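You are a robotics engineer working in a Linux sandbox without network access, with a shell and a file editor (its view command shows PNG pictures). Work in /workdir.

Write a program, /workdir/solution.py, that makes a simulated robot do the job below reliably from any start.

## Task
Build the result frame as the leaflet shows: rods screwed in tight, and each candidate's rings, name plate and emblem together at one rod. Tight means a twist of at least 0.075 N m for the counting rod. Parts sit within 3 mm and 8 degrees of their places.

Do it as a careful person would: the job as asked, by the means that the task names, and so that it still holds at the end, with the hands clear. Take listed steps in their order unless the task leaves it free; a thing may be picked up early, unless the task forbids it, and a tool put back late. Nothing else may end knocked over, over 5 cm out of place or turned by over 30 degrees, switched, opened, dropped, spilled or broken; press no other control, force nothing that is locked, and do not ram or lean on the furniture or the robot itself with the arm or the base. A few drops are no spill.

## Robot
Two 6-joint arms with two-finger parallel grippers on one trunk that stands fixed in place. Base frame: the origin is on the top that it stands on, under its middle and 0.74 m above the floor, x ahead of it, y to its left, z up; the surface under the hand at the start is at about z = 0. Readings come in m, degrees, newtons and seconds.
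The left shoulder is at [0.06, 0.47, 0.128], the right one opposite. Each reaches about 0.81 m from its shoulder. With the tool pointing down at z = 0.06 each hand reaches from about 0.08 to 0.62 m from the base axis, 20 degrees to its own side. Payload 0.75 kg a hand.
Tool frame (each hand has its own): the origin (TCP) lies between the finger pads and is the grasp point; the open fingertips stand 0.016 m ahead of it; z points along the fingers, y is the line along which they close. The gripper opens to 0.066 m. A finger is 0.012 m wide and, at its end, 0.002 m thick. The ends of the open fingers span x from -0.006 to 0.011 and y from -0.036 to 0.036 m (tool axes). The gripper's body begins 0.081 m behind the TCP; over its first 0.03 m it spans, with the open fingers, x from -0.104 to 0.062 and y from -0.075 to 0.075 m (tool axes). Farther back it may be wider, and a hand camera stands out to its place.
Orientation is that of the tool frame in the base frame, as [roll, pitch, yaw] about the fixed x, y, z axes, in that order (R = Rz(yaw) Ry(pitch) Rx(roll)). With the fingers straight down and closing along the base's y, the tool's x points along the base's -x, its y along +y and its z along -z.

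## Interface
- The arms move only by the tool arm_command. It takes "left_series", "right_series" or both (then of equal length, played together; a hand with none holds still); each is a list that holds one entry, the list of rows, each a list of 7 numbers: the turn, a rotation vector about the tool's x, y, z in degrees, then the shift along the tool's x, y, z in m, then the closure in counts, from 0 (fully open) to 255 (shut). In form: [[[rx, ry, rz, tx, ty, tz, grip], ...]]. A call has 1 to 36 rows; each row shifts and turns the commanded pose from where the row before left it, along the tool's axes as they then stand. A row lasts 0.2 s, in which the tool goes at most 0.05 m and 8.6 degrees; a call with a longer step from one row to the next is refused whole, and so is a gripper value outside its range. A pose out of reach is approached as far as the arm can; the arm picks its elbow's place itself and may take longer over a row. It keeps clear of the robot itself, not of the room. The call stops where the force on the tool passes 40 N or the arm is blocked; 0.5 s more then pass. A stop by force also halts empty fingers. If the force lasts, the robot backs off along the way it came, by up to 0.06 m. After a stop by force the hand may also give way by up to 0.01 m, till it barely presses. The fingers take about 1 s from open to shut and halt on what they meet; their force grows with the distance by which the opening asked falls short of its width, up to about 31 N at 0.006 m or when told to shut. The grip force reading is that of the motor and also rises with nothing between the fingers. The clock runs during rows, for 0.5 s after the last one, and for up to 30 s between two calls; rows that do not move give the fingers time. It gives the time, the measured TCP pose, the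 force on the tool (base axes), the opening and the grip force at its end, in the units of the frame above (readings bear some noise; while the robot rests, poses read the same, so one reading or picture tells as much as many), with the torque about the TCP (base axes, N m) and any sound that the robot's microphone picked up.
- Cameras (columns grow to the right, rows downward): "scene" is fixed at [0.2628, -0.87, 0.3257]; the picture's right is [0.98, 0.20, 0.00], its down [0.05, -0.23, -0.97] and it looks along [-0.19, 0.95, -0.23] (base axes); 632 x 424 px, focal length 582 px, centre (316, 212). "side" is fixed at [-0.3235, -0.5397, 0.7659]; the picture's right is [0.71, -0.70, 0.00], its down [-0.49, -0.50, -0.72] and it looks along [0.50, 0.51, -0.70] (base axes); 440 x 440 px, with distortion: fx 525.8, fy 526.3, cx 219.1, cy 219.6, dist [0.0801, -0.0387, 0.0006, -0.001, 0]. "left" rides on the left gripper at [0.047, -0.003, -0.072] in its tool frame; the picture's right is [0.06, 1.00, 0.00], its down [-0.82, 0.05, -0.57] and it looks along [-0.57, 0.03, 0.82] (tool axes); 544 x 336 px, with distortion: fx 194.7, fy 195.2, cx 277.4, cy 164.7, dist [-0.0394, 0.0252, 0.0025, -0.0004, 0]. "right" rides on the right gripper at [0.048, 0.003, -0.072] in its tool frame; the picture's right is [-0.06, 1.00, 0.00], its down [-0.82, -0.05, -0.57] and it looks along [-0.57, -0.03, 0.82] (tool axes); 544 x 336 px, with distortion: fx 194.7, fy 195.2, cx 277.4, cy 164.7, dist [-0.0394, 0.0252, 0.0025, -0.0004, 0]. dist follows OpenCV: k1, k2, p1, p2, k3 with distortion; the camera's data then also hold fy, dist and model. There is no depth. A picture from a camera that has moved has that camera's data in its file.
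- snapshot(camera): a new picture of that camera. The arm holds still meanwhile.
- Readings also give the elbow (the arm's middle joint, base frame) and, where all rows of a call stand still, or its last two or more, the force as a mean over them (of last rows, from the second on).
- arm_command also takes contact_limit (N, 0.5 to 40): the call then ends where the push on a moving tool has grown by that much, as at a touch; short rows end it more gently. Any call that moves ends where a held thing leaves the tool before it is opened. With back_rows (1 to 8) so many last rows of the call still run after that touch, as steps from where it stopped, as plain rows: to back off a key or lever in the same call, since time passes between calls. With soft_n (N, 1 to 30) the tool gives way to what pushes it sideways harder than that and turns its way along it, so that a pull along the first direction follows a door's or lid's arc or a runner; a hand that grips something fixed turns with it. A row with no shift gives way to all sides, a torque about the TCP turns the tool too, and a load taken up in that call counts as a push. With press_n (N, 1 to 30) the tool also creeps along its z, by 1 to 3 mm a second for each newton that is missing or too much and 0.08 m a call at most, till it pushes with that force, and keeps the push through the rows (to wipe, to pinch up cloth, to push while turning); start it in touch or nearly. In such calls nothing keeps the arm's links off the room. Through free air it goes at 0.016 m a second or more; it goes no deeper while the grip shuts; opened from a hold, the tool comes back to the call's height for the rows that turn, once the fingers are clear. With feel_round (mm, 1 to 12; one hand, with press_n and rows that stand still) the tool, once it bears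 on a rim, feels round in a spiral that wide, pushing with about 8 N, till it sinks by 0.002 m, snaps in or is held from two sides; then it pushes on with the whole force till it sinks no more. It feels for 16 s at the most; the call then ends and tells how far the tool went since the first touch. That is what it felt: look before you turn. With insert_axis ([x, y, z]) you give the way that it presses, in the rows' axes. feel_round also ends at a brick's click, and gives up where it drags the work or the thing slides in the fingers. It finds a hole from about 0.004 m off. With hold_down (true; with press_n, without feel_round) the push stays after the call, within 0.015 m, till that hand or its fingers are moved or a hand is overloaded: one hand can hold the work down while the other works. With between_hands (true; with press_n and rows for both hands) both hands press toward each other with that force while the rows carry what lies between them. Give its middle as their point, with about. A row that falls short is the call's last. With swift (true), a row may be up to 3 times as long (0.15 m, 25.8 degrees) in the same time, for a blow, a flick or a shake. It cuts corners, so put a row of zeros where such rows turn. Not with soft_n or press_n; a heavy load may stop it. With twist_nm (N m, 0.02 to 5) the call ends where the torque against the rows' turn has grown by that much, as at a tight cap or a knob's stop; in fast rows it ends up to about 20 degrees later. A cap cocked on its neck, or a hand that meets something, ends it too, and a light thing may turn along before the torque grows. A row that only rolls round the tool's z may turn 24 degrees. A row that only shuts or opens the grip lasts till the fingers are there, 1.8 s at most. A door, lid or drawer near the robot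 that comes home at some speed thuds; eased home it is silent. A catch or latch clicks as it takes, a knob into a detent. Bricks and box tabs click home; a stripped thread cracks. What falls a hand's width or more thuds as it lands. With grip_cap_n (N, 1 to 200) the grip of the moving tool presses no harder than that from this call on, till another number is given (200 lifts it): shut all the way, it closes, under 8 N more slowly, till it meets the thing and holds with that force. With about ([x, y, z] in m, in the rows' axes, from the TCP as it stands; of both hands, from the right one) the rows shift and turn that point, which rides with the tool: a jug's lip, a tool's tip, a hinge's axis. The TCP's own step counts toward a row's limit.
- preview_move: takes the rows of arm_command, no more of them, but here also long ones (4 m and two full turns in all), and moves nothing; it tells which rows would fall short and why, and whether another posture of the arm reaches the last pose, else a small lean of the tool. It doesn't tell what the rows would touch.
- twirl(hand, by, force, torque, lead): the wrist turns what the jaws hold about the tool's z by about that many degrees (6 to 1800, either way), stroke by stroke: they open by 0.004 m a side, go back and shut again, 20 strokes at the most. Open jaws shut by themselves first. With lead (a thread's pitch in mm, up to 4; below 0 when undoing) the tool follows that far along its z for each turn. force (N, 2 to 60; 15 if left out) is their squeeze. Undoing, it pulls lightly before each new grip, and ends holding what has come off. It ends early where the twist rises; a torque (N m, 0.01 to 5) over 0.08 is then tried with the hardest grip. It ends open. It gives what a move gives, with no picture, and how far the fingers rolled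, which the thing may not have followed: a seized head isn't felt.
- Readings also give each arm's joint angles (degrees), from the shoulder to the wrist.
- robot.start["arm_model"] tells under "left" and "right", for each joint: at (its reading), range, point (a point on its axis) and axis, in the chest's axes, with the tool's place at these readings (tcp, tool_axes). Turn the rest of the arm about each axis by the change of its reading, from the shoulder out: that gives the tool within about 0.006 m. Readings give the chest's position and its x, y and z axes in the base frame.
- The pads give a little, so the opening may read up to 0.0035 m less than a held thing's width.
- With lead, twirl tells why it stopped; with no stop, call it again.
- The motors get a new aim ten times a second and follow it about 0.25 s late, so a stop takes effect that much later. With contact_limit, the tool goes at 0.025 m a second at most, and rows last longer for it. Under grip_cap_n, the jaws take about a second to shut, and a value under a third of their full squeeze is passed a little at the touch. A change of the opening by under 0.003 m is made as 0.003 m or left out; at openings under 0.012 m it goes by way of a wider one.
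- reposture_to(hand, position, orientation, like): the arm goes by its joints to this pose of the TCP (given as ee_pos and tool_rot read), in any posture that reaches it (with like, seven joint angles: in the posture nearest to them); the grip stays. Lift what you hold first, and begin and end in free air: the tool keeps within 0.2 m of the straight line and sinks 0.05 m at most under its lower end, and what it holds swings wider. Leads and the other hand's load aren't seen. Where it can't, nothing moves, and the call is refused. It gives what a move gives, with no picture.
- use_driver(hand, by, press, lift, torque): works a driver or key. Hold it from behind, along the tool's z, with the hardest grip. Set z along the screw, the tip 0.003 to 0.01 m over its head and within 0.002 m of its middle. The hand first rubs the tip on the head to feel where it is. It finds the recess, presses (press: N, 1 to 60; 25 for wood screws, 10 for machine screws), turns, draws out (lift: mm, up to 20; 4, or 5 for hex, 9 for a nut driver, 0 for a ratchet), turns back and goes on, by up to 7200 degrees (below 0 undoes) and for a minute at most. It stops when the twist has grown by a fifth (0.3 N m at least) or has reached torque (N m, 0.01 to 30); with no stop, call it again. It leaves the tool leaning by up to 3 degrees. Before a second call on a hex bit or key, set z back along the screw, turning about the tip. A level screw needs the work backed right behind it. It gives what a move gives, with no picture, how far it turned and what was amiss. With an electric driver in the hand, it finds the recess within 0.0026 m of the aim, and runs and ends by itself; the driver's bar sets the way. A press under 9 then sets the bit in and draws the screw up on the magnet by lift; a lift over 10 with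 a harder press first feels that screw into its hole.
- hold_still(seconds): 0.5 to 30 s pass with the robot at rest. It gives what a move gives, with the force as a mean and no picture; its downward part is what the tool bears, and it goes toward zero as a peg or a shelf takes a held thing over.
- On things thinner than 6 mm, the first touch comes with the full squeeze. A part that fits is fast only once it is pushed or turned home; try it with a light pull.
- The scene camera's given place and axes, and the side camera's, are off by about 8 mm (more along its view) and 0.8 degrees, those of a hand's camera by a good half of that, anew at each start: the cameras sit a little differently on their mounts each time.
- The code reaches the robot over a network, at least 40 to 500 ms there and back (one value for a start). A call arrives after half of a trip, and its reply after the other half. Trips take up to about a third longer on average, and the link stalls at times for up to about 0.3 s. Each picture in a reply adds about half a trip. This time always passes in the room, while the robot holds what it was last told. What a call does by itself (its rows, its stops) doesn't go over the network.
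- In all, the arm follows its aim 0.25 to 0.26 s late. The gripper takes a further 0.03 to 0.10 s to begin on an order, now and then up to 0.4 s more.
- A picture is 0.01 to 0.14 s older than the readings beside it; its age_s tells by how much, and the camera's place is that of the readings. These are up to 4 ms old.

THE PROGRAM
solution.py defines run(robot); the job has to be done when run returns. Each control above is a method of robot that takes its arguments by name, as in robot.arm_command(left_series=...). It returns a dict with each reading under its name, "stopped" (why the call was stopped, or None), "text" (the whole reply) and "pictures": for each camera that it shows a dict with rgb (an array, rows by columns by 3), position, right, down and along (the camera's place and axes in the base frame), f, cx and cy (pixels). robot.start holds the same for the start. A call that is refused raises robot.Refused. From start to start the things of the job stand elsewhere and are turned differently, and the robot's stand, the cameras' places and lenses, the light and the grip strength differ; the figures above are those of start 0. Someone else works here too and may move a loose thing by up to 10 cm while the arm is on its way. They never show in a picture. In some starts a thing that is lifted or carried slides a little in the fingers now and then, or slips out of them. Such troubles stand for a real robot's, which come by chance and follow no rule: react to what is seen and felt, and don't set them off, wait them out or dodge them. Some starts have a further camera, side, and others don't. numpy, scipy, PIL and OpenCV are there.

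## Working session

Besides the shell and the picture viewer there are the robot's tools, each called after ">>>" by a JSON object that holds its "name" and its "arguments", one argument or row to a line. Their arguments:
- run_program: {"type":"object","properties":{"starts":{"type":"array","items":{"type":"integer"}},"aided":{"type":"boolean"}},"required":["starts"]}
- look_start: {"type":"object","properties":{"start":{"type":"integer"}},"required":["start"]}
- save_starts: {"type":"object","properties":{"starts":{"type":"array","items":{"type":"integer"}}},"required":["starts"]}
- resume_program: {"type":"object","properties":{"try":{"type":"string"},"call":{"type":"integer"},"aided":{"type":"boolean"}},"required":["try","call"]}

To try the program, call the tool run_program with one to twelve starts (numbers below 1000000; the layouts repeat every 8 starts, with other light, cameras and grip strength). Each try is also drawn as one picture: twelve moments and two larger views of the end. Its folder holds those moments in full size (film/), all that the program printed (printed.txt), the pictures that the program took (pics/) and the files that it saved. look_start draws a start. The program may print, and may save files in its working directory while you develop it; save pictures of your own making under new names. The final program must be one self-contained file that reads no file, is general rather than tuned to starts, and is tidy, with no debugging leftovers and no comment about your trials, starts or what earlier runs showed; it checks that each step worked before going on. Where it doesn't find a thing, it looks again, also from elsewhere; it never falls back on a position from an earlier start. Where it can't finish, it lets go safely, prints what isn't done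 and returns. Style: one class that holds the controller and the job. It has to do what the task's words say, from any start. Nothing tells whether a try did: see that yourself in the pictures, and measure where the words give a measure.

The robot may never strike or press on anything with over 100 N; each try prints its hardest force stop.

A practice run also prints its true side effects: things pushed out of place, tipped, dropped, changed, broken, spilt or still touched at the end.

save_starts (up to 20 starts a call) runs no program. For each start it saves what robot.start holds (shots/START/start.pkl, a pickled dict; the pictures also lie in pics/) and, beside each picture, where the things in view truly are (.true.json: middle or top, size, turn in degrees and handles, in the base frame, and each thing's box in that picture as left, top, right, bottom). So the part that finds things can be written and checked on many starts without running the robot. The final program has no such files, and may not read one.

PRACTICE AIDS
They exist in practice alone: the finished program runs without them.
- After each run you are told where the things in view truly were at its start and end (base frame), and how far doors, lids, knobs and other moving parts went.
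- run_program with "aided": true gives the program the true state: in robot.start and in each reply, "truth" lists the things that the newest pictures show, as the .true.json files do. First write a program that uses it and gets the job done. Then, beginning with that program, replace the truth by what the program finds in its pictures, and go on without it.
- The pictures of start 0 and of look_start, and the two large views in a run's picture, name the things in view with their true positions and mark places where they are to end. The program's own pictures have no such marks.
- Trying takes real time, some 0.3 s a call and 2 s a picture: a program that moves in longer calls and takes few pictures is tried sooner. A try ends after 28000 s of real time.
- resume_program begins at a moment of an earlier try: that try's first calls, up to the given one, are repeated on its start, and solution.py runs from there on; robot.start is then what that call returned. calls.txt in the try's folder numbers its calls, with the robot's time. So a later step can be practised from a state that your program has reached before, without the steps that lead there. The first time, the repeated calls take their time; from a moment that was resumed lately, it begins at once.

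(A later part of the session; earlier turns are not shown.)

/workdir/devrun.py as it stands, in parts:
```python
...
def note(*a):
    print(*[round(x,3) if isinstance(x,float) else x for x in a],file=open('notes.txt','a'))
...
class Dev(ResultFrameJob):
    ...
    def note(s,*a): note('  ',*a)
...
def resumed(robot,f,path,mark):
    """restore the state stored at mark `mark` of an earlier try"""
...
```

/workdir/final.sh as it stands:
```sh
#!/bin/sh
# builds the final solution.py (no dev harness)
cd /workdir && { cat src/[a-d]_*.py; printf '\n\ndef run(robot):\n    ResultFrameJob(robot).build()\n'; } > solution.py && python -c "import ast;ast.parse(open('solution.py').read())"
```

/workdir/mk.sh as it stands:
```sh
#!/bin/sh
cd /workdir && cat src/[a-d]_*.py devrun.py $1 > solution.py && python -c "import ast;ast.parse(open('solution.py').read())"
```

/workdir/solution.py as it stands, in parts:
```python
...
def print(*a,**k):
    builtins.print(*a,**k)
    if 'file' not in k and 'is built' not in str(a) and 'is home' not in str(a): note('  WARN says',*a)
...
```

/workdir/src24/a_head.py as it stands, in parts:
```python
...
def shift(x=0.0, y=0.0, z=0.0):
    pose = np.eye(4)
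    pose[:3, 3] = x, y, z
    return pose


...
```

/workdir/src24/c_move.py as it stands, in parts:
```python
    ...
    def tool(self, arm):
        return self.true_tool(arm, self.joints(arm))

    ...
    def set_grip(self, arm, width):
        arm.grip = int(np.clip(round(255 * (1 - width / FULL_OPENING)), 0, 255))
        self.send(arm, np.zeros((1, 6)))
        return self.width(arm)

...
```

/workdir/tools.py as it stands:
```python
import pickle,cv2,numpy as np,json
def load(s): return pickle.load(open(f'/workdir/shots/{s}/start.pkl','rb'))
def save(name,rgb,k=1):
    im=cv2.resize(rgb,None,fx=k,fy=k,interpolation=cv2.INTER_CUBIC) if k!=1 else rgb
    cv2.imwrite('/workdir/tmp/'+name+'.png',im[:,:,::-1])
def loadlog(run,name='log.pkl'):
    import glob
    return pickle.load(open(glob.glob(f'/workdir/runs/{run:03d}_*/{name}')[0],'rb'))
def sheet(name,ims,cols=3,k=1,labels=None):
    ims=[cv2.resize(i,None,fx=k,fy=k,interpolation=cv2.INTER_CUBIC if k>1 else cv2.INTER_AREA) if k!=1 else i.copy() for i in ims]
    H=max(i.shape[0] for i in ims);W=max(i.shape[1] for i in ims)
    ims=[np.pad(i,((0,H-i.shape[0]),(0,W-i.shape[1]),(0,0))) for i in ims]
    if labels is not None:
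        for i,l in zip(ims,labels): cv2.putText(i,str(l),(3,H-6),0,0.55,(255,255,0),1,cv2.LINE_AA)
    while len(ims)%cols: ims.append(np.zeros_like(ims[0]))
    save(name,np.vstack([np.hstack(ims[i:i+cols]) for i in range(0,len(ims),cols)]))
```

```bash
cd /workdir
tail -n 22 solution.py | head -5; python sm.py 24; python sm.py 24 '*' 13; ls runs/024_start30; cp -r src src24
```

```text
    except RuntimeError as e: print(e)
    for a in J.arms.values(): J.clear_hand(a)
_Dev=Dev
class Dev(_Dev):
    """lets parts go on purpose to exercise the recovery branches"""
start30 1 1p2 1| 1 1p2 1 1 1| 1 1p2 1| 1 1| 0 done 13 cpu 170.3 sim 1534.5 pics 147 
    screw .......105! <159> <176> | 89 ; .......105! <111> <118> | 70 ; .......75! <112> <124> | 113
    [1] WARN inject at lift
    [1] WARN not held 0.0 call 250
    [1] WARN says The rod has slipped out of the fingers.
    [1] pick FAILED 0.027
    [1] SEARCH rod True 2 pics (array([289.6, -204.8, 17.1]), 0)
    [4] WARN inject at lift
    [4] WARN not held 0.0 call 719
    [4] WARN says The yellow ring has slipped out of the fingers.
    [4] pick FAILED 0.057
    [4] SEARCH yellow ring True 2 pics (array([272.4, 281.5, 0 ]), 0)
    [9] WARN inject drop
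    [9] !! 911 heard: thud
start35 1 1p2 1| 1 1p2 1 1 1| 1 1p2 1| 1 1| 0p2 done 13 cpu 186.0 sim 1655.2 pics 150 
    screw .......105! <82> <131> | 95 ; .......135! <118> <109> | 90 ; .......135! <117> <143> | 86
    [1] WARN inject at lift
    [1] WARN not held 0.0 call 262
    [1] WARN says The rod has slipped out of the fingers.
    [1] pick FAILED 0.027
    [1] SEARCH rod True 2 pics (array([261.7, -284.8, 17. ]), 0)
    [4] WARN inject at lift
    [4] WARN not held 0.0 call 733
    [4] WARN says The yellow ring has slipped out of the fingers.
    [4] pick FAILED 0.057
    [4] SEARCH yellow ring True 2 pics (array([276.5, 216.5, 0 ]), 0)
    [9] WARN inject drop
    [9] !! 925 heard: thud
[13] yellow plate call 1058 t 1329
 plan right tilt 30 w 14 az 86 89 score 7.4 at [16.4 -95.9 0 ] call 1061
 #122 plate 0.95 [0.3 1.4 -0.1 0 0 0.4]
 WARN inject at lift
 WARN not held 0.0 call 1074
 WARN says The yellow plate has slipped out of the fingers.
 pick FAILED 0.029
 no path
 no path
 no path
 SEARCH yellow plate False 24 pics (array([16.7, -94.5, -0.1]), 0)
 WARN says Stopped: the yellow plate is nowhere to be seen.
 WARN says Not put in: yellow plate, green plate, blue plate, bar, yellow star, green tree, blue book.
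END done 13 cpu 170.3 sim 1534.5 pics 147

[13] yellow plate call 1073 t 1401
 plan left tilt 40 w 14 az -127 -84 score 11.3 at [43.1 -187.1 0 ] call 1075
 #122 plate 0.95 [-1.7 0.3 -0.1 0 0 0.1]
 pick FAILED 0.029
 refused
 plan left tilt -30 w 14 az 53 -84 score 10.2 at [41.3 -186.9 -0.1] call 1093
 #123 plate 0.95 [1.3 -0.3 0 0 0 -0.1]
 WARN inject at lift
 WARN not held 0.0 call 1106
 WARN says The yellow plate has slipped out of the fingers.
 pick FAILED 0.029
 no path
 SEARCH yellow plate False 26 pics (array([42.7, -187.2, -0.1]), 0)
 WARN says Stopped: the yellow plate is nowhere to be seen.
 WARN says Not put in: yellow plate, green plate, blue plate, bar, yellow star, green tree, blue book.
END done 13 cpu 186.0 sim 1655.2 pics 150

calls.txt
film
film.png
log.pkl
notes.txt
pics
printed.txt
solution.py
```

```bash
cd /workdir && cat > x9.py <<'E'
_Dev=Dev
class Dev(_Dev):
    """lets parts go on purpose to exercise the recovery branches"""
    used=set();inpick=False
    def move(s,arm,goal,*a,**k):
        if s.inpick and arm.load and s.tag in AT_LIFT and s.tag not in s.used:
            s.used.add(s.tag);note('    WARN inject at lift');t=s.tool(arm)
            super().move(arm,shift(0,0,.02)@t);s.set_grip(arm,arm.grasp.width+.008)
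            super().move(arm,goal);s.set_grip(arm,0);return True
        return super().move(arm,goal,*a,**k)
    def pick(s,arm,part,grasp):
        s.inpick=True;r=super().pick(arm,part,grasp);s.inpick=False
        if r and s.tag in SLIDE and s.tag not in s.used and grasp.width>.02:
            s.used.add(s.tag);note('    WARN inject slide');t=s.tool(arm)
            s.move(arm,shift(0,0,-.029)@t);s.set_grip(arm,.034);s.move(arm,shift(0,0,-.002)@t);s.set_grip(arm,0);s.move(arm,shift(0,0,.03)@t)
        return r
AT_LIFT=('bar','green tree','blue book');SLIDE=('yellow star',)
def run(robot): resumed(robot,rest,'024_start30',13)
E
./mk.sh x9.py
```

```text
(no output)
```

>>> {"name": "resume_program", "arguments": {
  "try": "024_start30",
  "call": 1058
}}

```text
start 30: the program ran to its end; ended at 1881 s after 315 calls; force stops 0; side effects: none; picture: runs/025_start30/film.png
truly, at the start (base frame, m): frame base middle [0.149, 0.046, 0.019], turned -90.0 degrees; vote ring middle [0.267, 0.205, 0.008], turned -91.0 degrees; vote ring middle [0.27, 0.277, 0.008], turned -64.0 degrees; vote ring middle [0.348, 0.369, 0.008], turned -122.0 degrees; vote ring middle [0.251, 0.48, 0.008], turned -118.0 degrees; vote ring middle [0.185, 0.226, 0.008], turned -91.0 degrees; name plate middle [0.01, -0.095, 0.015], turned -94.0 degrees; star emblem middle [0.187, -0.183, 0.032], turned -99.0 degrees; vote ring middle [0.176, 0.305, 0.008], turned -99.0 degrees; vote ring middle [0.226, 0.396, 0.008], turned -82.0 degrees; vote ring middle [0.037, 0.172, 0.008], turned -79.0 degrees; name plate middle [0.079, -0.153, 0.015], turned -127.0 degrees; tree emblem middle [0.035, -0.256, 0.031], turned -97.0 degrees; vote ring middle [-0.001,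 0.289, 0.008], turned -76.0 degrees; vote ring middle [0.078, 0.24, 0.008], turned -112.0 degrees; name plate middle [0.195, -0.412, 0.015], turned -93.0 degrees
truly, at the end (base frame, m): frame base middle [0.148, 0.049, 0.019], turned -92.0 degrees; vote ring middle [0.17, 0.133, 0.038], turned -112.0 degrees; vote ring middle [0.171, 0.133, 0.054], turned -94.0 degrees; vote ring middle [0.171, 0.133, 0.086], turned -177.0 degrees; vote ring middle [0.171, 0.134, 0.102], turned 176.0 degrees; vote ring middle [0.17, 0.134, 0.07], turned -97.0 degrees; name plate middle [0.117, 0.135, 0.045], turned -92.0 degrees; star emblem middle [0.171, 0.133, 0.175], turned -92.0 degrees; vote ring middle [0.168, 0.048, 0.054], turned 57.0 degrees; vote ring middle [0.168, 0.048, 0.07], turned -140.0 degrees; vote ring middle [0.168, 0.048, 0.038], turned -64.0 degrees; name plate middle [0.114, 0.05, 0.045], turned -92.0 degrees; tree emblem middle [0.215, -0.164, 0.016], turned -90.0 degrees; vote ring middle [0.164, -0.036, 0.054], turned -1.0 degrees; vote ring middle [0.166, -0.037, 0.038], turned -108.0 degrees; name plate middle [0.111, -0.035, 0.045], turned -91.0 degrees
The bar has slipped out of the fingers.
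The green tree does not show where it was.
the green tree is nowhere to be seen
```

```bash
cd /workdir && python sm.py 25 30 3 4 5
```

```text
[3] bar call 1180 t 1503
 SEARCH bar True 2 pics (array([305.3, 55.9, 0 ]), 0)
 plan left tilt 0 w 32 az -106 -91 score 19.9 at [305.3 55.9 0 ] call 1187
 #26 bar 0.98 [-0.2 -0.2 0 0 0 -0.1]
 WARN inject at lift
 WARN not held 0.0 call 1200
 WARN says The bar has slipped out of the fingers.
 pick FAILED 0.047
 SEARCH bar True 2 pics (array([300.1, 59.5, 0 ]), 0)
 plan left tilt 0 w 32 az -104 -91 score 19.9 at [300.1 59.5 0 ] call 1207
 #29 bar 0.98 [-0.2 -0.4 -0.1 0 0 -0.1]
 #31 held 0.92 [-0.2 -0.3 -0.1 0 0.2 0.2] 
 #31 base 0.73 [-0.2 -0.1 0 0 0 0.1]
 press n 8 end [0.1 0.3 -6.2]
 lowered [-0.1 0.2 -0.2] 31.6
 #32 held 0.93 [-0.1 0 0.2 0 -0.1 0 ] 
 entered 9.9
 #33 seated 1 0.94 [-0.3 0.2 0 0 0 0.3]
[4] yellow star call 1235 t 1574
 SEARCH yellow star True 2 pics (array([193.8, -182.1, 0 ]), 0)
 plan right tilt 30 w 9 az 81 89 score 14.7 at [193.8 -182.1 0 ] call 1242
 #36 star 0.81 [0.7 -0.2 0 0 0 -0.9]
 #38 held 0.72 [-0.3 -0.1 0.1 -0.1 0.1 -0.1] 
 #38 base 0.86 [-1. -0.1 0 0 0 -0.4]
 press n 8 end [1.1 -1. -6.5]
 lowered [1.1 -0.5 0.4] 7.6
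 #39 held 0.74 [0 0 0 0 0 -0.] 
 entered 11.4
 #40 seated 1 0.71 [-0.3 -0.6 0.1 0 0 -0.5]
[5] green tree call 1271 t 1621
 SEARCH green tree True 2 pics (array([42.5, -255.8, 0 ]), 0)
 plan right tilt 10 w 9 az 84 89 score 16.2 at [42.5 -255.8 0 ] call 1277
 #43 tree 0.92 [0 0.2 0 0 0 0.2]
 WARN inject at lift
 #45 held 0.35 [-0.2 -0.4 -1.4 0 -17.2 0.1] slid WARN weak
 #45 base 0.69 [-0.3 0.4 -0.1 0 0 -0.1]
 aim FAIL call 1293
 #46 held 0.39 [0.4 0 0.2 0 0 0 ] WARN weak
 lowered [2.3 2.9 -6.7] 6.8
 WARN put away None call 1306
 plan right tilt 10 w 9 az 90 89 score 16.8 at [220 -180 0.] call 1308
 #47 tree FAIL 0.32 [0 0 0 0 0 0.]
 WARN says The green tree does not show where it was.
 SEARCH green tree False 27 pics (array([220., -180., 0.]), 0)
 WARN says the green tree is nowhere to be seen
END done 18 cpu 92.3 sim 1880.8 pics 75
```

```bash
cd /workdir && ./final.sh && tail -5 solution.py && grep -c "note(\|pickle\|open(" solution.py
```

```text
            print("The result frame is built.")


def run(robot):
    ResultFrameJob(robot).build()
0
```

>>> {"name": "run_program", "arguments": {
  "starts": [54,55,56,57,58,59,60,61,62,63,64,65]
}}

```text
start 54: the program ran to its end; ended at 1514 s after 1247 calls; force stops 0; side effects: none; picture: runs/026_start54/film.png
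truly, at the start (base frame, m): frame base middle [0.149, 0.046, 0.019], turned -90.0 degrees; vote ring middle [0.267, 0.205, 0.008], turned -91.0 degrees; vote ring middle [0.27, 0.277, 0.008], turned -64.0 degrees; vote ring middle [0.348, 0.369, 0.008], turned -122.0 degrees; vote ring middle [0.251, 0.48, 0.008], turned -118.0 degrees; vote ring middle [0.185, 0.226, 0.008], turned -91.0 degrees; name plate middle [0.01, -0.095, 0.015], turned -94.0 degrees; star emblem middle [0.187, -0.183, 0.032], turned -99.0 degrees; vote ring middle [0.176, 0.305, 0.008], turned -99.0 degrees; vote ring middle [0.226, 0.396, 0.008], turned -82.0 degrees; vote ring middle [0.037, 0.172, 0.008], turned -79.0 degrees; name plate middle [0.079, -0.153, 0.015], turned -127.0 degrees; tree emblem middle [0.035, -0.256, 0.031], turned -97.0 degrees; vote ring middle [-0.001, 0.289, 0.008], turned -76.0 degrees; vote ring middle [0.078, 0.24, 0.008], turned -112.0 degrees; name plate middle [0.195, -0.412, 0.015], turned -93.0 degrees
truly, at the end (base frame, m): frame base middle [0.147, 0.051, 0.019], turned -92.0 degrees; vote ring middle [0.17, 0.135, 0.038], turned -100.0 degrees; vote ring middle [0.17, 0.135, 0.054], turned -90.0 degrees; vote ring middle [0.17, 0.136, 0.086], turned -176.0 degrees; vote ring middle [0.17, 0.136, 0.102], turned 170.0 degrees; vote ring middle [0.17, 0.136, 0.07], turned -104.0 degrees; name plate middle [0.116, 0.137, 0.045], turned -92.0 degrees; star emblem middle [0.17, 0.135, 0.175], turned -92.0 degrees; vote ring middle [0.166, 0.05, 0.054], turned -128.0 degrees; vote ring middle [0.167, 0.051, 0.07], turned -131.0 degrees; vote ring middle [0.167, 0.051, 0.038], turned -54.0 degrees; name plate middle [0.113, 0.052, 0.045], turned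 -92.0 degrees; tree emblem middle [0.167, 0.05, 0.174], turned -92.0 degrees; vote ring middle [0.165, -0.034, 0.054], turned -94.0 degrees; vote ring middle [0.165, -0.035, 0.038], turned -91.0 degrees; name plate middle [0.11, -0.033, 0.045], turned -92.0 degrees
A rod is home with a twist of 0.123 N m.
A rod is home with a twist of 0.109 N m.
A rod is home with a twist of 0.129 N m.
The result frame is built.

start 55: the program ran to its end; ended at 1604 s after 1274 calls; force stops 0; side effects: none; picture: runs/026_start55/film.png
truly, at the start (base frame, m): frame base middle [0.135, -0.01, 0.019], turned -82.0 degrees; vote ring middle [0.338, 0.166, 0.008], turned -96.0 degrees; vote ring middle [0.33, 0.26, 0.008], turned -102.0 degrees; vote ring middle [0.274, 0.33, 0.008], turned -75.0 degrees; vote ring middle [0.21, 0.423, 0.008], turned -130.0 degrees; vote ring middle [0.264, 0.188, 0.008], turned -76.0 degrees; name plate middle [0.002, -0.134, 0.015], turned -101.0 degrees; star emblem middle [0.159, -0.232, 0.032], turned -66.0 degrees; vote ring middle [0.241, 0.257, 0.008], turned -100.0 degrees; vote ring middle [0.206, 0.339, 0.008], turned -100.0 degrees; vote ring middle [-0.013, 0.113, 0.008], turned -111.0 degrees; name plate middle [0.096, -0.271, 0.015], turned -123.0 degrees; tree emblem middle [0.182, -0.357, 0.031], turned -129.0 degrees; vote ring middle [0.177, 0.215, 0.008], turned -96.0 degrees; vote ring middle [0.088, 0.2, 0.008], turned -76.0 degrees; name plate middle [-0.005, -0.278, 0.015], turned -128.0 degrees
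truly, at the end (base frame, m): frame base middle [0.135, 0.004, 0.019], turned -82.0 degrees; vote ring middle [0.144, 0.091, 0.07], turned -124.0 degrees; vote ring middle [0.144, 0.09, 0.038], turned -142.0 degrees; vote ring middle [0.143, 0.09, 0.086], turned -117.0 degrees; vote ring middle [0.143, 0.091, 0.102], turned 172.0 degrees; vote ring middle [0.143, 0.09, 0.054], turned -97.0 degrees; name plate middle [0.089, 0.083, 0.045], turned -81.0 degrees; star emblem middle [0.143, 0.091, 0.175], turned -82.0 degrees; vote ring middle [0.156, 0.006, 0.038], turned -101.0 degrees; vote ring middle [0.156, 0.007, 0.07], turned -138.0 degrees; vote ring middle [0.155, 0.006, 0.054], turned -82.0 degrees; name plate middle [0.101, -0.001, 0.045], turned 98.0 degrees; tree emblem middle [0.155, 0.008, 0.174], turned -82.0 degrees; vote ring middle [0.167, -0.077, 0.038], turned -137.0 degrees; vote ring middle [0.167, -0.078, 0.054], turned -69.0 degrees; name plate middle [0.114, -0.085, 0.045], turned -82.0 degrees
A rod is home with a twist of 0.117 N m.
A rod is home with a twist of 0.143 N m.
A rod is home with a twist of 0.141 N m.
The result frame is built.

start 56: the program ran to its end; ended at 1955 s after 1249 calls; force stops 0; side effects: none; picture: runs/026_start56/film.png
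truly, at the start (base frame, m): frame base middle [0.18, 0.013, 0.019], turned -89.0 degrees; vote ring middle [0.306, 0.227, 0.008], turned -76.0 degrees; vote ring middle [0.306, 0.299, 0.008], turned -100.0 degrees; vote ring middle [0.26, 0.369, 0.008], turned -105.0 degrees; vote ring middle [0.313, 0.455, 0.008], turned -73.0 degrees; vote ring middle [0.061, 0.147, 0.008], turned -91.0 degrees; name plate middle [-0.007, -0.097, 0.015], turned -74.0 degrees; star emblem middle [0.154, -0.224, 0.032], turned -78.0 degrees; vote ring middle [0.187, 0.228, 0.008], turned -57.0 degrees; vote ring middle [0.173, 0.385, 0.008], turned -88.0 degrees; vote ring middle [0.019, 0.228, 0.008], turned -87.0 degrees; name plate middle [0.025, -0.231, 0.015], turned -56.0 degrees; tree emblem middle [0.087, -0.261, 0.031], turned -91.0 degrees; vote ring middle [0.026, 0.294, 0.008], turned -114.0 degrees; vote ring middle [0.108, 0.31, 0.008], turned -80.0 degrees; name plate middle [0.094, -0.331, 0.015], turned -73.0 degrees
truly, at the end (base frame, m): frame base middle [0.175, 0.018, 0.019], turned -90.0 degrees; vote ring middle [0.196, 0.103, 0.038], turned -100.0 degrees; vote ring middle [0.196, 0.102, 0.07], turned -141.0 degrees; vote ring middle [0.196, 0.103, 0.102], turned -141.0 degrees; vote ring middle [0.196, 0.102, 0.086], turned -142.0 degrees; vote ring middle [0.196, 0.102, 0.054], turned -69.0 degrees; name plate middle [0.141, 0.103, 0.045], turned -91.0 degrees; star emblem middle [0.195, 0.103, 0.175], turned -90.0 degrees; vote ring middle [0.195, 0.017, 0.038], turned -43.0 degrees; vote ring middle [0.195, 0.018, 0.07], turned -74.0 degrees; vote ring middle [0.195, 0.017, 0.054], turned -72.0 degrees; name plate middle [0.141, 0.018, 0.045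], turned -90.0 degrees; tree emblem middle [0.194, 0.018, 0.174], turned -90.0 degrees; vote ring middle [0.195, -0.068, 0.054], turned -12.0 degrees; vote ring middle [0.195, -0.068, 0.038], turned 168.0 degrees; name plate middle [0.141, -0.067, 0.045], turned 90.0 degrees
A rod is home with a twist of 0.115 N m.
A rod is home with a twist of 0.112 N m.
A rod is home with a twist of 0.119 N m.
The bar does not show where it was.
The result frame is built.

start 57: the program ran to its end; ended at 1625 s after 1231 calls; force stops 0; side effects: none; picture: runs/026_start57/film.png
truly, at the start (base frame, m): frame base middle [0.188, 0.006, 0.019], turned -92.0 degrees; vote ring middle [0.296, 0.204, 0.008], turned -92.0 degrees; vote ring middle [0.284, 0.27, 0.008], turned -74.0 degrees; vote ring middle [0.284, 0.378, 0.008], turned -72.0 degrees; vote ring middle [0.361, 0.425, 0.008], turned -123.0 degrees; vote ring middle [0.213, 0.198, 0.008], turned -102.0 degrees; name plate middle [0.086, -0.166, 0.015], turned -86.0 degrees; star emblem middle [0.182, -0.208, 0.032], turned -78.0 degrees; vote ring middle [0.173, 0.293, 0.008], turned -83.0 degrees; vote ring middle [0.077, 0.155, 0.008], turned -89.0 degrees; name plate middle [-0.018, -0.236, 0.015], turned -66.0 degrees; tree emblem middle [0.059, -0.264, 0.031], turned -77.0 degrees; vote ring middle [0.097, 0.231, 0.008], turned -71.0 degrees; vote ring middle [0.01, 0.3, 0.008], turned -123.0 degrees; name plate middle [-0.035, -0.312, 0.015], turned -89.0 degrees; book emblem middle [0.107, -0.338, 0.028], turned -58.0 degrees
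truly, at the end (base frame, m): frame base middle [0.186, 0.011, 0.019], turned -93.0 degrees; vote ring middle [0.21, 0.095, 0.054], turned -115.0 degrees; vote ring middle [0.211, 0.094, 0.038], turned -100.0 degrees; vote ring middle [0.21, 0.094, 0.086], turned -113.0 degrees; vote ring middle [0.21, 0.095, 0.102], turned -176.0 degrees; vote ring middle [0.21, 0.095, 0.07], turned -113.0 degrees; name plate middle [0.156, 0.097, 0.045], turned -93.0 degrees; star emblem middle [0.211, 0.095, 0.175], turned -94.0 degrees; vote ring middle [0.206, 0.01, 0.054], turned -107.0 degrees; vote ring middle [0.206, 0.01, 0.07], turned -153.0 degrees; vote ring middle [0.205, 0.01, 0.038], turned -109.0 degrees; name plate middle [0.152, 0.013, 0.045], turned -93.0 degrees; tree emblem middle [0.206, 0.01, 0.174], turned -93.0 degrees; vote ring middle [0.203, -0.075, 0.038], turned 13.0 degrees; vote ring middle [0.202, -0.074, 0.054], turned -18.0 degrees; name plate middle [0.148, -0.072, 0.045], turned -93.0 degrees
A rod is home with a twist of 0.149 N m.
A rod is home with a twist of 0.140 N m.
A rod is home with a twist of 0.136 N m.
The result frame is built.

start 58: the program ran to its end; ended at 1926 s after 1340 calls; force stops 0; side effects: none; picture: runs/026_start58/film.png
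truly, at the start (base frame, m): frame base middle [0.128, 0.036, 0.019], turned -95.0 degrees; vote ring middle [0.275, 0.158, 0.008], turned -98.0 degrees; vote ring middle [0.256, 0.268, 0.008], turned -101.0 degrees; vote ring middle [0.261, 0.377, 0.008], turned -76.0 degrees; vote ring middle [0.223, 0.486, 0.008], turned -125.0 degrees; vote ring middle [0.182, 0.236, 0.008], turned -86.0 degrees; name plate middle [0.112, -0.159, 0.015], turned -113.0 degrees; star emblem middle [0.169, -0.166, 0.032], turned -100.0 degrees; vote ring middle [0.19, 0.3, 0.008], turned -86.0 degrees; vote ring middle [0.181, 0.373, 0.008], turned -78.0 degrees; vote ring middle [0.11, 0.227, 0.008], turned -85.0 degrees; name plate middle [-0.012, -0.176, 0.015], turned -95.0 degrees; tree emblem middle [0.162, -0.27, 0.031], turned -88.0 degrees; vote ring middle [0.083, 0.303, 0.008], turned -84.0 degrees; vote ring middle [0.014, 0.252, 0.008], turned -104.0 degrees; name plate middle [0.006, -0.339, 0.015], turned -51.0 degrees
truly, at the end (base frame, m): frame base middle [0.126, 0.034, 0.019], turned -96.0 degrees; vote ring middle [0.155, 0.115, 0.038], turned -132.0 degrees; vote ring middle [0.155, 0.115, 0.054], turned -130.0 degrees; vote ring middle [0.156, 0.116, 0.102], turned -128.0 degrees; vote ring middle [0.155, 0.116, 0.086], turned 158.0 degrees; vote ring middle [0.156, 0.116, 0.07], turned -101.0 degrees; name plate middle [0.101, 0.122, 0.045], turned -97.0 degrees; star emblem middle [0.154, 0.116, 0.175], turned -97.0 degrees; vote ring middle [0.146, 0.032, 0.038], turned -98.0 degrees; vote ring middle [0.147, 0.031, 0.07], turned -123.0 degrees; vote ring middle [0.146, 0.031, 0.054], turned -72.0 degrees; name plate middle [0.093, 0.038, 0.045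], turned 84.0 degrees; tree emblem middle [0.146, 0.032, 0.174], turned -96.0 degrees; vote ring middle [0.137, -0.053, 0.038], turned -119.0 degrees; vote ring middle [0.136, -0.052, 0.054], turned -81.0 degrees; name plate middle [0.083, -0.047, 0.045], turned 84.0 degrees
A rod is home with a twist of 0.134 N m.
A rod is home with a twist of 0.105 N m.
A rod is home with a twist of 0.125 N m.
The yellow ring does not show where it was.
The result frame is built.

start 59: the program ran to its end; ended at 1481 s after 1257 calls; force stops 0; side effects: none; picture: runs/026_start59/film.png
truly, at the start (base frame, m): frame base middle [0.151, 0.031, 0.019], turned -83.0 degrees; vote ring middle [0.273, 0.214, 0.008], turned -107.0 degrees; vote ring middle [0.303, 0.297, 0.008], turned -77.0 degrees; vote ring middle [0.319, 0.367, 0.008], turned -86.0 degrees; vote ring middle [0.259, 0.473, 0.008], turned -100.0 degrees; vote ring middle [0.176, 0.217, 0.008], turned -80.0 degrees; name plate middle [0.04, -0.189, 0.015], turned -126.0 degrees; star emblem middle [0.106, -0.205, 0.032], turned -103.0 degrees; vote ring middle [0.225, 0.295, 0.008], turned -118.0 degrees; vote ring middle [0.217, 0.386, 0.008], turned -78.0 degrees; vote ring middle [0.03, 0.092, 0.008], turned -55.0 degrees; name plate middle [0.051, -0.282, 0.015], turned -53.0 degrees; tree emblem middle [0.16, -0.25, 0.031], turned -121.0 degrees; vote ring middle [-0.005, 0.171, 0.008], turned -87.0 degrees; vote ring middle [-0.001, 0.28, 0.008], turned -113.0 degrees; name plate middle [-0.011, -0.261, 0.015], turned -86.0 degrees
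truly, at the end (base frame, m): frame base middle [0.151, 0.035, 0.019], turned -87.0 degrees; vote ring middle [0.167, 0.121, 0.054], turned -127.0 degrees; vote ring middle [0.167, 0.12, 0.07], turned -99.0 degrees; vote ring middle [0.166, 0.121, 0.102], turned -138.0 degrees; vote ring middle [0.167, 0.12, 0.086], turned -179.0 degrees; vote ring middle [0.166, 0.12, 0.038], turned -97.0 degrees; name plate middle [0.112, 0.117, 0.045], turned -86.0 degrees; star emblem middle [0.165, 0.12, 0.175], turned -86.0 degrees; vote ring middle [0.172, 0.036, 0.054], turned -138.0 degrees; vote ring middle [0.172, 0.036, 0.038], turned 40.0 degrees; name plate middle [0.117, 0.032, 0.045], turned -87.0 degrees; tree emblem middle [0.171, 0.036, 0.174], turned -87.0 degrees; vote ring middle [0.177, -0.049, 0.038], turned -51.0 degrees; vote ring middle [0.177, -0.049, 0.054], turned -152.0 degrees; name plate middle [0.123, -0.053, 0.045], turned -87.0 degrees; book emblem middle [0.177, -0.049, 0.171], turned -86.0 degrees
A rod is home with a twist of 0.146 N m.
A rod is home with a twist of 0.115 N m.
A rod is home with a twist of 0.127 N m.
The yellow ring does not show where it was.
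The result frame is built.

start 60: the program ran to its end; ended at 1751 s after 1351 calls; force stops 0; side effects: none; picture: runs/026_start60/film.png
truly, at the start (base frame, m): frame base middle [0.143, 0.022, 0.019], turned -99.0 degrees; vote ring middle [0.25, 0.21, 0.008], turned -91.0 degrees; vote ring middle [0.254, 0.307, 0.008], turned -91.0 degrees; vote ring middle [0.254, 0.371, 0.008], turned -74.0 degrees; vote ring middle [0.35, 0.463, 0.008], turned -102.0 degrees; vote ring middle [0.178, 0.225, 0.008], turned -85.0 degrees; name plate middle [-0.002, -0.121, 0.015], turned -120.0 degrees; star emblem middle [0.21, -0.164, 0.032], turned -91.0 degrees; vote ring middle [0.188, 0.304, 0.008], turned -96.0 degrees; vote ring middle [0.18, 0.368, 0.008], turned -107.0 degrees; vote ring middle [-0.008, 0.165, 0.008], turned -74.0 degrees; name plate middle [0.045, -0.283, 0.015], turned -99.0 degrees; tree emblem middle [0.183, -0.267, 0.031], turned -101.0 degrees; vote ring middle [0.11, 0.21, 0.008], turned -81.0 degrees; vote ring middle [0.02, 0.314, 0.008], turned -115.0 degrees; name plate middle [-0.012, -0.322, 0.015], turned -96.0 degrees
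truly, at the end (base frame, m): frame base middle [0.143, 0.033, 0.019], turned -97.0 degrees; vote ring middle [0.174, 0.114, 0.038], turned -105.0 degrees; vote ring middle [0.174, 0.114, 0.086], turned -129.0 degrees; vote ring middle [0.174, 0.115, 0.102], turned -119.0 degrees; vote ring middle [0.174, 0.116, 0.07], turned -173.0 degrees; vote ring middle [0.174, 0.114, 0.054], turned -101.0 degrees; name plate middle [0.12, 0.121, 0.045], turned -97.0 degrees; star emblem middle [0.174, 0.114, 0.175], turned -98.0 degrees; vote ring middle [0.162, 0.03, 0.054], turned -125.0 degrees; vote ring middle [0.163, 0.03, 0.07], turned -152.0 degrees; vote ring middle [0.163, 0.03, 0.038], turned -52.0 degrees; name plate middle [0.109, 0.038, 0.045], turned -98.0 degrees; tree emblem middle [0.162, 0.031, 0.174], turned -97.0 degrees; vote ring middle [0.151, -0.054, 0.038], turned -81.0 degrees; vote ring middle [0.152, -0.054, 0.054], turned 152.0 degrees; name plate middle [0.098, -0.047, 0.045], turned 82.0 degrees
A rod is home with a twist of 0.142 N m.
A rod is home with a twist of 0.131 N m.
A rod is home with a twist of 0.107 N m.
The result frame is built.

start 61: the program ran to its end; ended at 1739 s after 1282 calls; force stops 0; side effects: none; picture: runs/026_start61/film.png
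truly, at the start (base frame, m): frame base middle [0.147, 0.033, 0.019], turned -86.0 degrees; vote ring middle [0.332, 0.116, 0.008], turned -90.0 degrees; vote ring middle [0.281, 0.287, 0.008], turned -60.0 degrees; vote ring middle [0.312, 0.37, 0.008], turned -75.0 degrees; vote ring middle [0.202, 0.491, 0.008], turned -122.0 degrees; vote ring middle [0.18, 0.231, 0.008], turned -73.0 degrees; name plate middle [-0.008, -0.113, 0.015], turned -65.0 degrees; star emblem middle [0.179, -0.221, 0.032], turned -76.0 degrees; vote ring middle [0.185, 0.296, 0.008], turned -90.0 degrees; vote ring middle [0.171, 0.392, 0.008], turned -100.0 degrees; vote ring middle [0.048, 0.242, 0.008], turned -104.0 degrees; name plate middle [0.015, -0.218, 0.015], turned -120.0 degrees; tree emblem middle [0.119, -0.237, 0.031], turned -75.0 degrees; vote ring middle [0.114, 0.31, 0.008], turned -84.0 degrees; vote ring middle [0.001, 0.332, 0.008], turned -60.0 degrees; name plate middle [0.113, -0.325, 0.015], turned -120.0 degrees
truly, at the end (base frame, m): frame base middle [0.145, 0.035, 0.019], turned -87.0 degrees; vote ring middle [0.16, 0.12, 0.054], turned -97.0 degrees; vote ring middle [0.16, 0.121, 0.086], turned -106.0 degrees; vote ring middle [0.161, 0.12, 0.07], turned -136.0 degrees; vote ring middle [0.161, 0.121, 0.102], turned 167.0 degrees; vote ring middle [0.16, 0.121, 0.038], turned -72.0 degrees; name plate middle [0.106, 0.117, 0.045], turned -87.0 degrees; star emblem middle [0.161, 0.12, 0.175], turned 93.0 degrees; vote ring middle [0.165, 0.035, 0.038], turned -88.0 degrees; vote ring middle [0.165, 0.036, 0.07], turned -175.0 degrees; vote ring middle [0.166, 0.037, 0.054], turned -75.0 degrees; name plate middle [0.112, 0.033, 0.045], turned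 -87.0 degrees; tree emblem middle [0.166, 0.035, 0.174], turned -87.0 degrees; vote ring middle [0.17, -0.049, 0.038], turned -1.0 degrees; vote ring middle [0.171, -0.049, 0.054], turned 65.0 degrees; name plate middle [0.117, -0.052, 0.045], turned -87.0 degrees
A rod is home with a twist of 0.099 N m.
A rod is home with a twist of 0.128 N m.
A rod is home with a twist of 0.139 N m.
The result frame is built.

start 62: the program ran to its end; ended at 2024 s after 1217 calls; force stops 0; side effects: none; picture: runs/026_start62/film.png
truly, at the start (base frame, m): frame base middle [0.149, 0.046, 0.019], turned -90.0 degrees; vote ring middle [0.267, 0.205, 0.008], turned -91.0 degrees; vote ring middle [0.27, 0.277, 0.008], turned -64.0 degrees; vote ring middle [0.348, 0.369, 0.008], turned -122.0 degrees; vote ring middle [0.251, 0.48, 0.008], turned -118.0 degrees; vote ring middle [0.185, 0.226, 0.008], turned -91.0 degrees; name plate middle [0.01, -0.095, 0.015], turned -94.0 degrees; star emblem middle [0.187, -0.183, 0.032], turned -99.0 degrees; vote ring middle [0.176, 0.305, 0.008], turned -99.0 degrees; vote ring middle [0.226, 0.396, 0.008], turned -82.0 degrees; vote ring middle [0.037, 0.172, 0.008], turned -79.0 degrees; name plate middle [0.079, -0.153, 0.015], turned -127.0 degrees; tree emblem middle [0.035, -0.256, 0.031], turned -97.0 degrees; vote ring middle [-0.001, 0.289, 0.008], turned -76.0 degrees; vote ring middle [0.078, 0.24, 0.008], turned -112.0 degrees; name plate middle [0.195, -0.412, 0.015], turned -93.0 degrees
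truly, at the end (base frame, m): frame base middle [0.148, 0.047, 0.019], turned -92.0 degrees; vote ring middle [0.171, 0.13, 0.054], turned -116.0 degrees; vote ring middle [0.171, 0.131, 0.07], turned -93.0 degrees; vote ring middle [0.171, 0.131, 0.086], turned -177.0 degrees; vote ring middle [0.171, 0.132, 0.102], turned 172.0 degrees; vote ring middle [0.171, 0.13, 0.038], turned -95.0 degrees; name plate middle [0.172, -0.28, 0.007], turned -12.0 degrees; star emblem middle [0.187, -0.183, 0.032], turned -99.0 degrees; vote ring middle [0.168, 0.046, 0.038], turned -104.0 degrees; vote ring middle [0.168, 0.047, 0.07], turned -127.0 degrees; vote ring middle [0.168, 0.046, 0.054], turned -47.0 degrees; name plate middle [0.079, -0.153, 0.015], turned -127.0 degrees; tree emblem middle [0.035, -0.256, 0.031], turned -97.0 degrees; vote ring middle [0.164, -0.04, 0.054], turned -109.0 degrees; vote ring middle [0.165, -0.038, 0.038], turned -135.0 degrees; name plate middle [0.195, -0.412, 0.015], turned -93.0 degrees
A rod is home with a twist of 0.107 N m.
A rod is home with a twist of 0.117 N m.
A rod is home with a twist of 0.120 N m.
The yellow plate has slipped out of the fingers.
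Stopped: the yellow plate is nowhere to be seen.
Not put in: yellow plate, green plate, blue plate, bar, yellow star, green tree, blue book.

start 63: the program ran to its end; ended at 1798 s after 1377 calls; force stops 0; side effects: none; picture: runs/026_start63/film.png
truly, at the start (base frame, m): frame base middle [0.135, -0.01, 0.019], turned -82.0 degrees; vote ring middle [0.338, 0.166, 0.008], turned -96.0 degrees; vote ring middle [0.33, 0.26, 0.008], turned -102.0 degrees; vote ring middle [0.274, 0.33, 0.008], turned -75.0 degrees; vote ring middle [0.21, 0.423, 0.008], turned -130.0 degrees; vote ring middle [0.264, 0.188, 0.008], turned -76.0 degrees; name plate middle [0.002, -0.134, 0.015], turned -101.0 degrees; star emblem middle [0.159, -0.232, 0.032], turned -66.0 degrees; vote ring middle [0.241, 0.257, 0.008], turned -100.0 degrees; vote ring middle [0.206, 0.339, 0.008], turned -100.0 degrees; vote ring middle [-0.013, 0.113, 0.008], turned -111.0 degrees; name plate middle [0.096, -0.271, 0.015], turned -123.0 degrees; tree emblem middle [0.182, -0.357, 0.031], turned -129.0 degrees; vote ring middle [0.177, 0.215, 0.008], turned -96.0 degrees; vote ring middle [0.088, 0.2, 0.008], turned -76.0 degrees; name plate middle [-0.005, -0.278, 0.015], turned -128.0 degrees
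truly, at the end (base frame, m): frame base middle [0.132, -0.016, 0.019], turned -86.0 degrees; vote ring middle [0.146, 0.07, 0.07], turned -125.0 degrees; vote ring middle [0.146, 0.069, 0.054], turned -138.0 degrees; vote ring middle [0.146, 0.069, 0.102], turned -123.0 degrees; vote ring middle [0.146, 0.07, 0.086], turned 178.0 degrees; vote ring middle [0.146, 0.07, 0.038], turned -106.0 degrees; name plate middle [0.092, 0.066, 0.045], turned -86.0 degrees; star emblem middle [0.147, 0.069, 0.175], turned -87.0 degrees; vote ring middle [0.152, -0.015, 0.038], turned -106.0 degrees; vote ring middle [0.152, -0.015, 0.07], turned -140.0 degrees; vote ring middle [0.152, -0.015, 0.054], turned -80.0 degrees; name plate middle [0.097, -0.018, 0.045], turned 94.0 degrees; tree emblem middle [0.152, -0.015, 0.174], turned -87.0 degrees; vote ring middle [0.157, -0.099, 0.038], turned -86.0 degrees; vote ring middle [0.158, -0.099, 0.054], turned -86.0 degrees; name plate middle [0.104, -0.103, 0.045], turned -86.0 degrees
A rod is home with a twist of 0.128 N m.
A rod is home with a twist of 0.121 N m.
A rod is home with a twist of 0.186 N m.
The result frame is built.

start 64: the program ran to its end; ended at 1511 s after 1335 calls; force stops 0; side effects: none; picture: runs/026_start64/film.png
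truly, at the start (base frame, m): frame base middle [0.18, 0.013, 0.019], turned -89.0 degrees; vote ring middle [0.306, 0.227, 0.008], turned -76.0 degrees; vote ring middle [0.306, 0.299, 0.008], turned -100.0 degrees; vote ring middle [0.26, 0.369, 0.008], turned -105.0 degrees; vote ring middle [0.313, 0.455, 0.008], turned -73.0 degrees; vote ring middle [0.061, 0.147, 0.008], turned -91.0 degrees; name plate middle [-0.007, -0.097, 0.015], turned -74.0 degrees; star emblem middle [0.154, -0.224, 0.032], turned -78.0 degrees; vote ring middle [0.187, 0.228, 0.008], turned -57.0 degrees; vote ring middle [0.173, 0.385, 0.008], turned -88.0 degrees; vote ring middle [0.019, 0.228, 0.008], turned -87.0 degrees; name plate middle [0.025, -0.231, 0.015], turned -56.0 degrees; tree emblem middle [0.087, -0.261, 0.031], turned -91.0 degrees; vote ring middle [0.026, 0.294, 0.008], turned -114.0 degrees; vote ring middle [0.108, 0.31, 0.008], turned -80.0 degrees; name plate middle [0.094, -0.331, 0.015], turned -73.0 degrees
truly, at the end (base frame, m): frame base middle [0.178, 0.015, 0.019], turned -89.0 degrees; vote ring middle [0.197, 0.1, 0.038], turned -97.0 degrees; vote ring middle [0.197, 0.101, 0.07], turned -140.0 degrees; vote ring middle [0.196, 0.1, 0.086], turned -135.0 degrees; vote ring middle [0.197, 0.101, 0.102], turned -139.0 degrees; vote ring middle [0.198, 0.1, 0.054], turned -71.0 degrees; name plate middle [0.143, 0.099, 0.045], turned -89.0 degrees; star emblem middle [0.198, 0.101, 0.175], turned -89.0 degrees; vote ring middle [0.199, 0.016, 0.038], turned -45.0 degrees; vote ring middle [0.198, 0.016, 0.07], turned -70.0 degrees; vote ring middle [0.198, 0.016, 0.054], turned -70.0 degrees; name plate middle [0.144, 0.014, 0.045], turned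 -89.0 degrees; tree emblem middle [0.199, 0.015, 0.174], turned -89.0 degrees; vote ring middle [0.2, -0.069, 0.054], turned 161.0 degrees; vote ring middle [0.2, -0.069, 0.038], turned -9.0 degrees; name plate middle [0.146, -0.071, 0.045], turned -89.0 degrees
A rod is home with a twist of 0.148 N m.
A rod is home with a twist of 0.118 N m.
A rod is home with a twist of 0.137 N m.
The result frame is built.

start 65: the program ran to its end; ended at 1719 s after 1247 calls; force stops 0; side effects: none; picture: runs/026_start65/film.png
truly, at the start (base frame, m): frame base middle [0.188, 0.006, 0.019], turned -92.0 degrees; vote ring middle [0.296, 0.204, 0.008], turned -92.0 degrees; vote ring middle [0.284, 0.27, 0.008], turned -74.0 degrees; vote ring middle [0.284, 0.378, 0.008], turned -72.0 degrees; vote ring middle [0.361, 0.425, 0.008], turned -123.0 degrees; vote ring middle [0.213, 0.198, 0.008], turned -102.0 degrees; name plate middle [0.086, -0.166, 0.015], turned -86.0 degrees; star emblem middle [0.182, -0.208, 0.032], turned -78.0 degrees; vote ring middle [0.173, 0.293, 0.008], turned -83.0 degrees; vote ring middle [0.211, 0.386, 0.008], turned -104.0 degrees; vote ring middle [0.077, 0.155, 0.008], turned -89.0 degrees; name plate middle [-0.018, -0.236, 0.015], turned -66.0 degrees; tree emblem middle [0.059, -0.264, 0.031], turned -77.0 degrees; vote ring middle [0.097, 0.231, 0.008], turned -71.0 degrees; vote ring middle [0.01, 0.3, 0.008], turned -123.0 degrees; name plate middle [-0.035, -0.312, 0.015], turned -89.0 degrees
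truly, at the end (base frame, m): frame base middle [0.186, 0.013, 0.019], turned -93.0 degrees; vote ring middle [0.21, 0.096, 0.038], turned -119.0 degrees; vote ring middle [0.21, 0.096, 0.07], turned -105.0 degrees; vote ring middle [0.21, 0.097, 0.086], turned -112.0 degrees; vote ring middle [0.21, 0.096, 0.102], turned -177.0 degrees; vote ring middle [0.21, 0.096, 0.054], turned -120.0 degrees; name plate middle [0.156, 0.099, 0.045], turned -93.0 degrees; star emblem middle [0.21, 0.096, 0.175], turned -93.0 degrees; vote ring middle [0.206, 0.012, 0.054], turned -104.0 degrees; vote ring middle [0.206, 0.012, 0.07], turned -145.0 degrees; vote ring middle [0.206, 0.012, 0.038], turned -109.0 degrees; name plate middle [0.152, 0.014, 0.045], turned -93.0 degrees; tree emblem middle [0.206, 0.011, 0.174], turned -93.0 degrees; vote ring middle [0.203, -0.073, 0.038], turned 4.0 degrees; vote ring middle [0.203, -0.072, 0.054], turned -18.0 degrees; name plate middle [0.148, -0.07, 0.045], turned -93.0 degrees
A rod is home with a twist of 0.109 N m.
A rod is home with a twist of 0.110 N m.
A rod is home with a twist of 0.117 N m.
The result frame is built.
```

```bash
cd /workdir && cp solution.py final26.py
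ls runs/026_start62 runs/026_start62/pics | head -12; ls runs/026_start62/pics | wc -l; python - <<'E'
import json,glob
F=sorted(glob.glob('/workdir/runs/026_start62/pics/*.json'))
for f in F[-32:-20]:
    d=json.load(open(f));print(f.split('/')[-1],[round(x,3) for x in d['position']],[round(x,2) for x in d['along']])
E
tail -n 85 runs/026_start62/calls.txt | head -40 | tr '\n' ';'
```

```text
runs/026_start62:
calls.txt
film
film.png
pics
printed.txt
solution.py

runs/026_start62/pics:
000_left.json
000_left.png
000_right.json
318
669_right.json [0.22, -0.004, 0.25] [-0.45, -0.42, -0.79]
672_right.json [0.219, -0.005, 0.178] [-0.45, -0.42, -0.79]
692_right.json [0.218, -0.004, 0.179] [-0.44, -0.43, -0.79]
713_right.json [0.218, -0.008, 0.18] [-0.46, -0.4, -0.79]
731_right.json [0.214, -0.011, 0.18] [-0.46, -0.41, -0.79]
749_right.json [0.215, -0.014, 0.18] [-0.46, -0.4, -0.79]
767_right.json [0.213, -0.015, 0.178] [-0.47, -0.4, -0.79]
785_right.json [0.213, -0.018, 0.179] [-0.47, -0.38, -0.79]
800_right.json [0.212, -0.017, 0.179] [-0.47, -0.38, -0.8]
811_right.json [0.21, -0.016, 0.18] [-0.47, -0.39, -0.79]
830_right.json [0.209, -0.018, 0.178] [-0.47, -0.39, -0.79]
854_left.json [0.16, 0.291, 0.107] [0.34, -0.74, -0.58]
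1133 1765.1 s arm_command;1134 1766.7 s arm_command;1135 1768.0 s arm_command;1136 1768.5 s snapshot;1137 1770.6 s arm_command;1138 1772.9 s arm_command;1139 1775.0 s arm_command;1140 1775.4 s snapshot;1141 1781.0 s arm_command;1142 1782.3 s preview_move;1143 1782.9 s preview_move;1144 1784.1 s arm_command;1145 1792.0 s arm_command;1146 1793.1 s arm_command;1147 1793.5 s snapshot;1148 1795.1 s arm_command;1149 1796.4 s arm_command;1150 1797.5 s arm_command;1151 1798.8 s arm_command;1152 1800.3 s arm_command;1153 1801.9 s arm_command;1154 1808.0 s arm_command;1155 1809.7 s arm_command;1156 1812.9 s arm_command;1157 1813.3 s snapshot;1158 1818.2 s arm_command;1159 1818.6 s snapshot;1160 1827.2 s arm_command;1161 1827.6 s snapshot;1162 1831.1 s arm_command;1163 1831.5 s snapshot;1164 1834.9 s arm_command;1165 1835.5 s snapshot;1166 1840.8 s arm_command;1167 1841.2 s snapshot;1168 1843.8 s arm_command;1169 1844.3 s snapshot;1170 1847.0 s arm_command;1171 1847.4 s snapshot;1172 1853.0 s arm_command;
```

```bash
cd /workdir && ls runs/026_start62/pics | sort -n | tail -70 | grep png | tr '\n' ' '; cat > lf5.py <<'E'
from dv import *
import re
F=sorted(glob.glob('/workdir/runs/026_start62/pics/*.png'),key=lambda f:int(re.findall(r'(\d+)_\w+\.png',f)[0]))
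F=[f for f in F if 1145<=int(re.findall(r'(\d+)_\w+\.png',f)[0])<=1168][:6]
for f in F:
    d=json.load(open(f[:-3]+'json'));print(f.split('/')[-1],np.round(d['position'],3),np.round(d['along'],2))
sheet('a',[np.ascontiguousarray(cv2.imread(f)[:,:,::-1]) for f in F],3,.8,[f.split('/')[-1][:-4] for f in F])
E
python lf5.py
```

```text
1162_left.png 1167_left.png 1174_left.png 1183_left.png 1185_left.png 1199_left.png 1203_left.png 1211_right.png 1221_right.png 1223_right.png 1225_right.png 1227_right.png 1229_right.png 1231_right.png 1233_right.png 1235_right.png 1237_right.png 1239_right.png 1241_right.png 1243_right.png 1247_right.png 1250_right.png 1253_right.png 1256_left.png 1258_left.png 1260_left.png 1262_left.png 1264_left.png 1266_left.png 1268_left.png 1270_left.png 1272_left.png 1276_left.png 1279_left.png 1282_left.png 1146_left.png [ 0.097 -0.037  0.216] [ 0.82 -0.01 -0.58]
1162_left.png [ 0.094 -0.036  0.099] [ 0.82 -0.01 -0.57]
1167_left.png [ 0.05  -0.037  0.22 ] [ 0.82 -0.01 -0.57]
```

View /workdir/tmp/a.png

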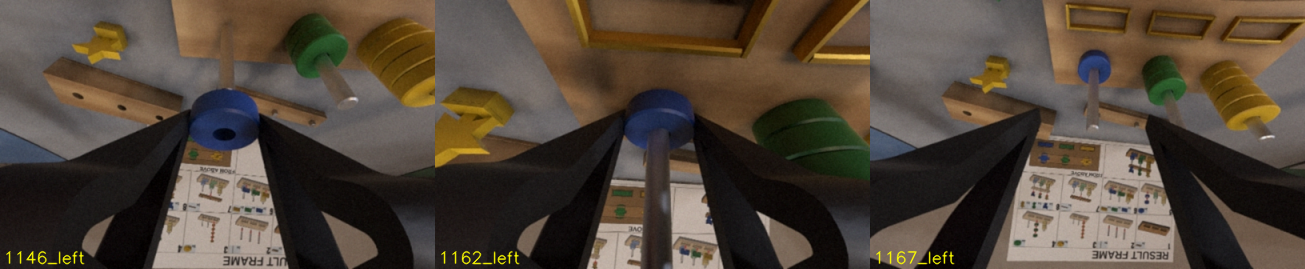

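```bash
cd /workdir && sed -i 's/1145<=/1211<=/; s/<=1168/<=1240/' lf5.py && python lf5.py
```

```text
1211_right.png [ 0.016 -0.182  0.104] [ 0.12  0.88 -0.46]
1221_right.png [ 0.174 -0.208  0.311] [ 0.54 -0.07 -0.84]
1223_right.png [ 0.217 -0.257  0.314] [ 0.    0.53 -0.85]
1225_right.png [ 0.222 -0.158  0.309] [-0.04 -0.61 -0.79]
1227_right.png [ 0.246 -0.338  0.304] [ 0.49 -0.58 -0.65]
1229_right.png [ 0.248 -0.336  0.311] [-0.05 -0.58 -0.81]
```

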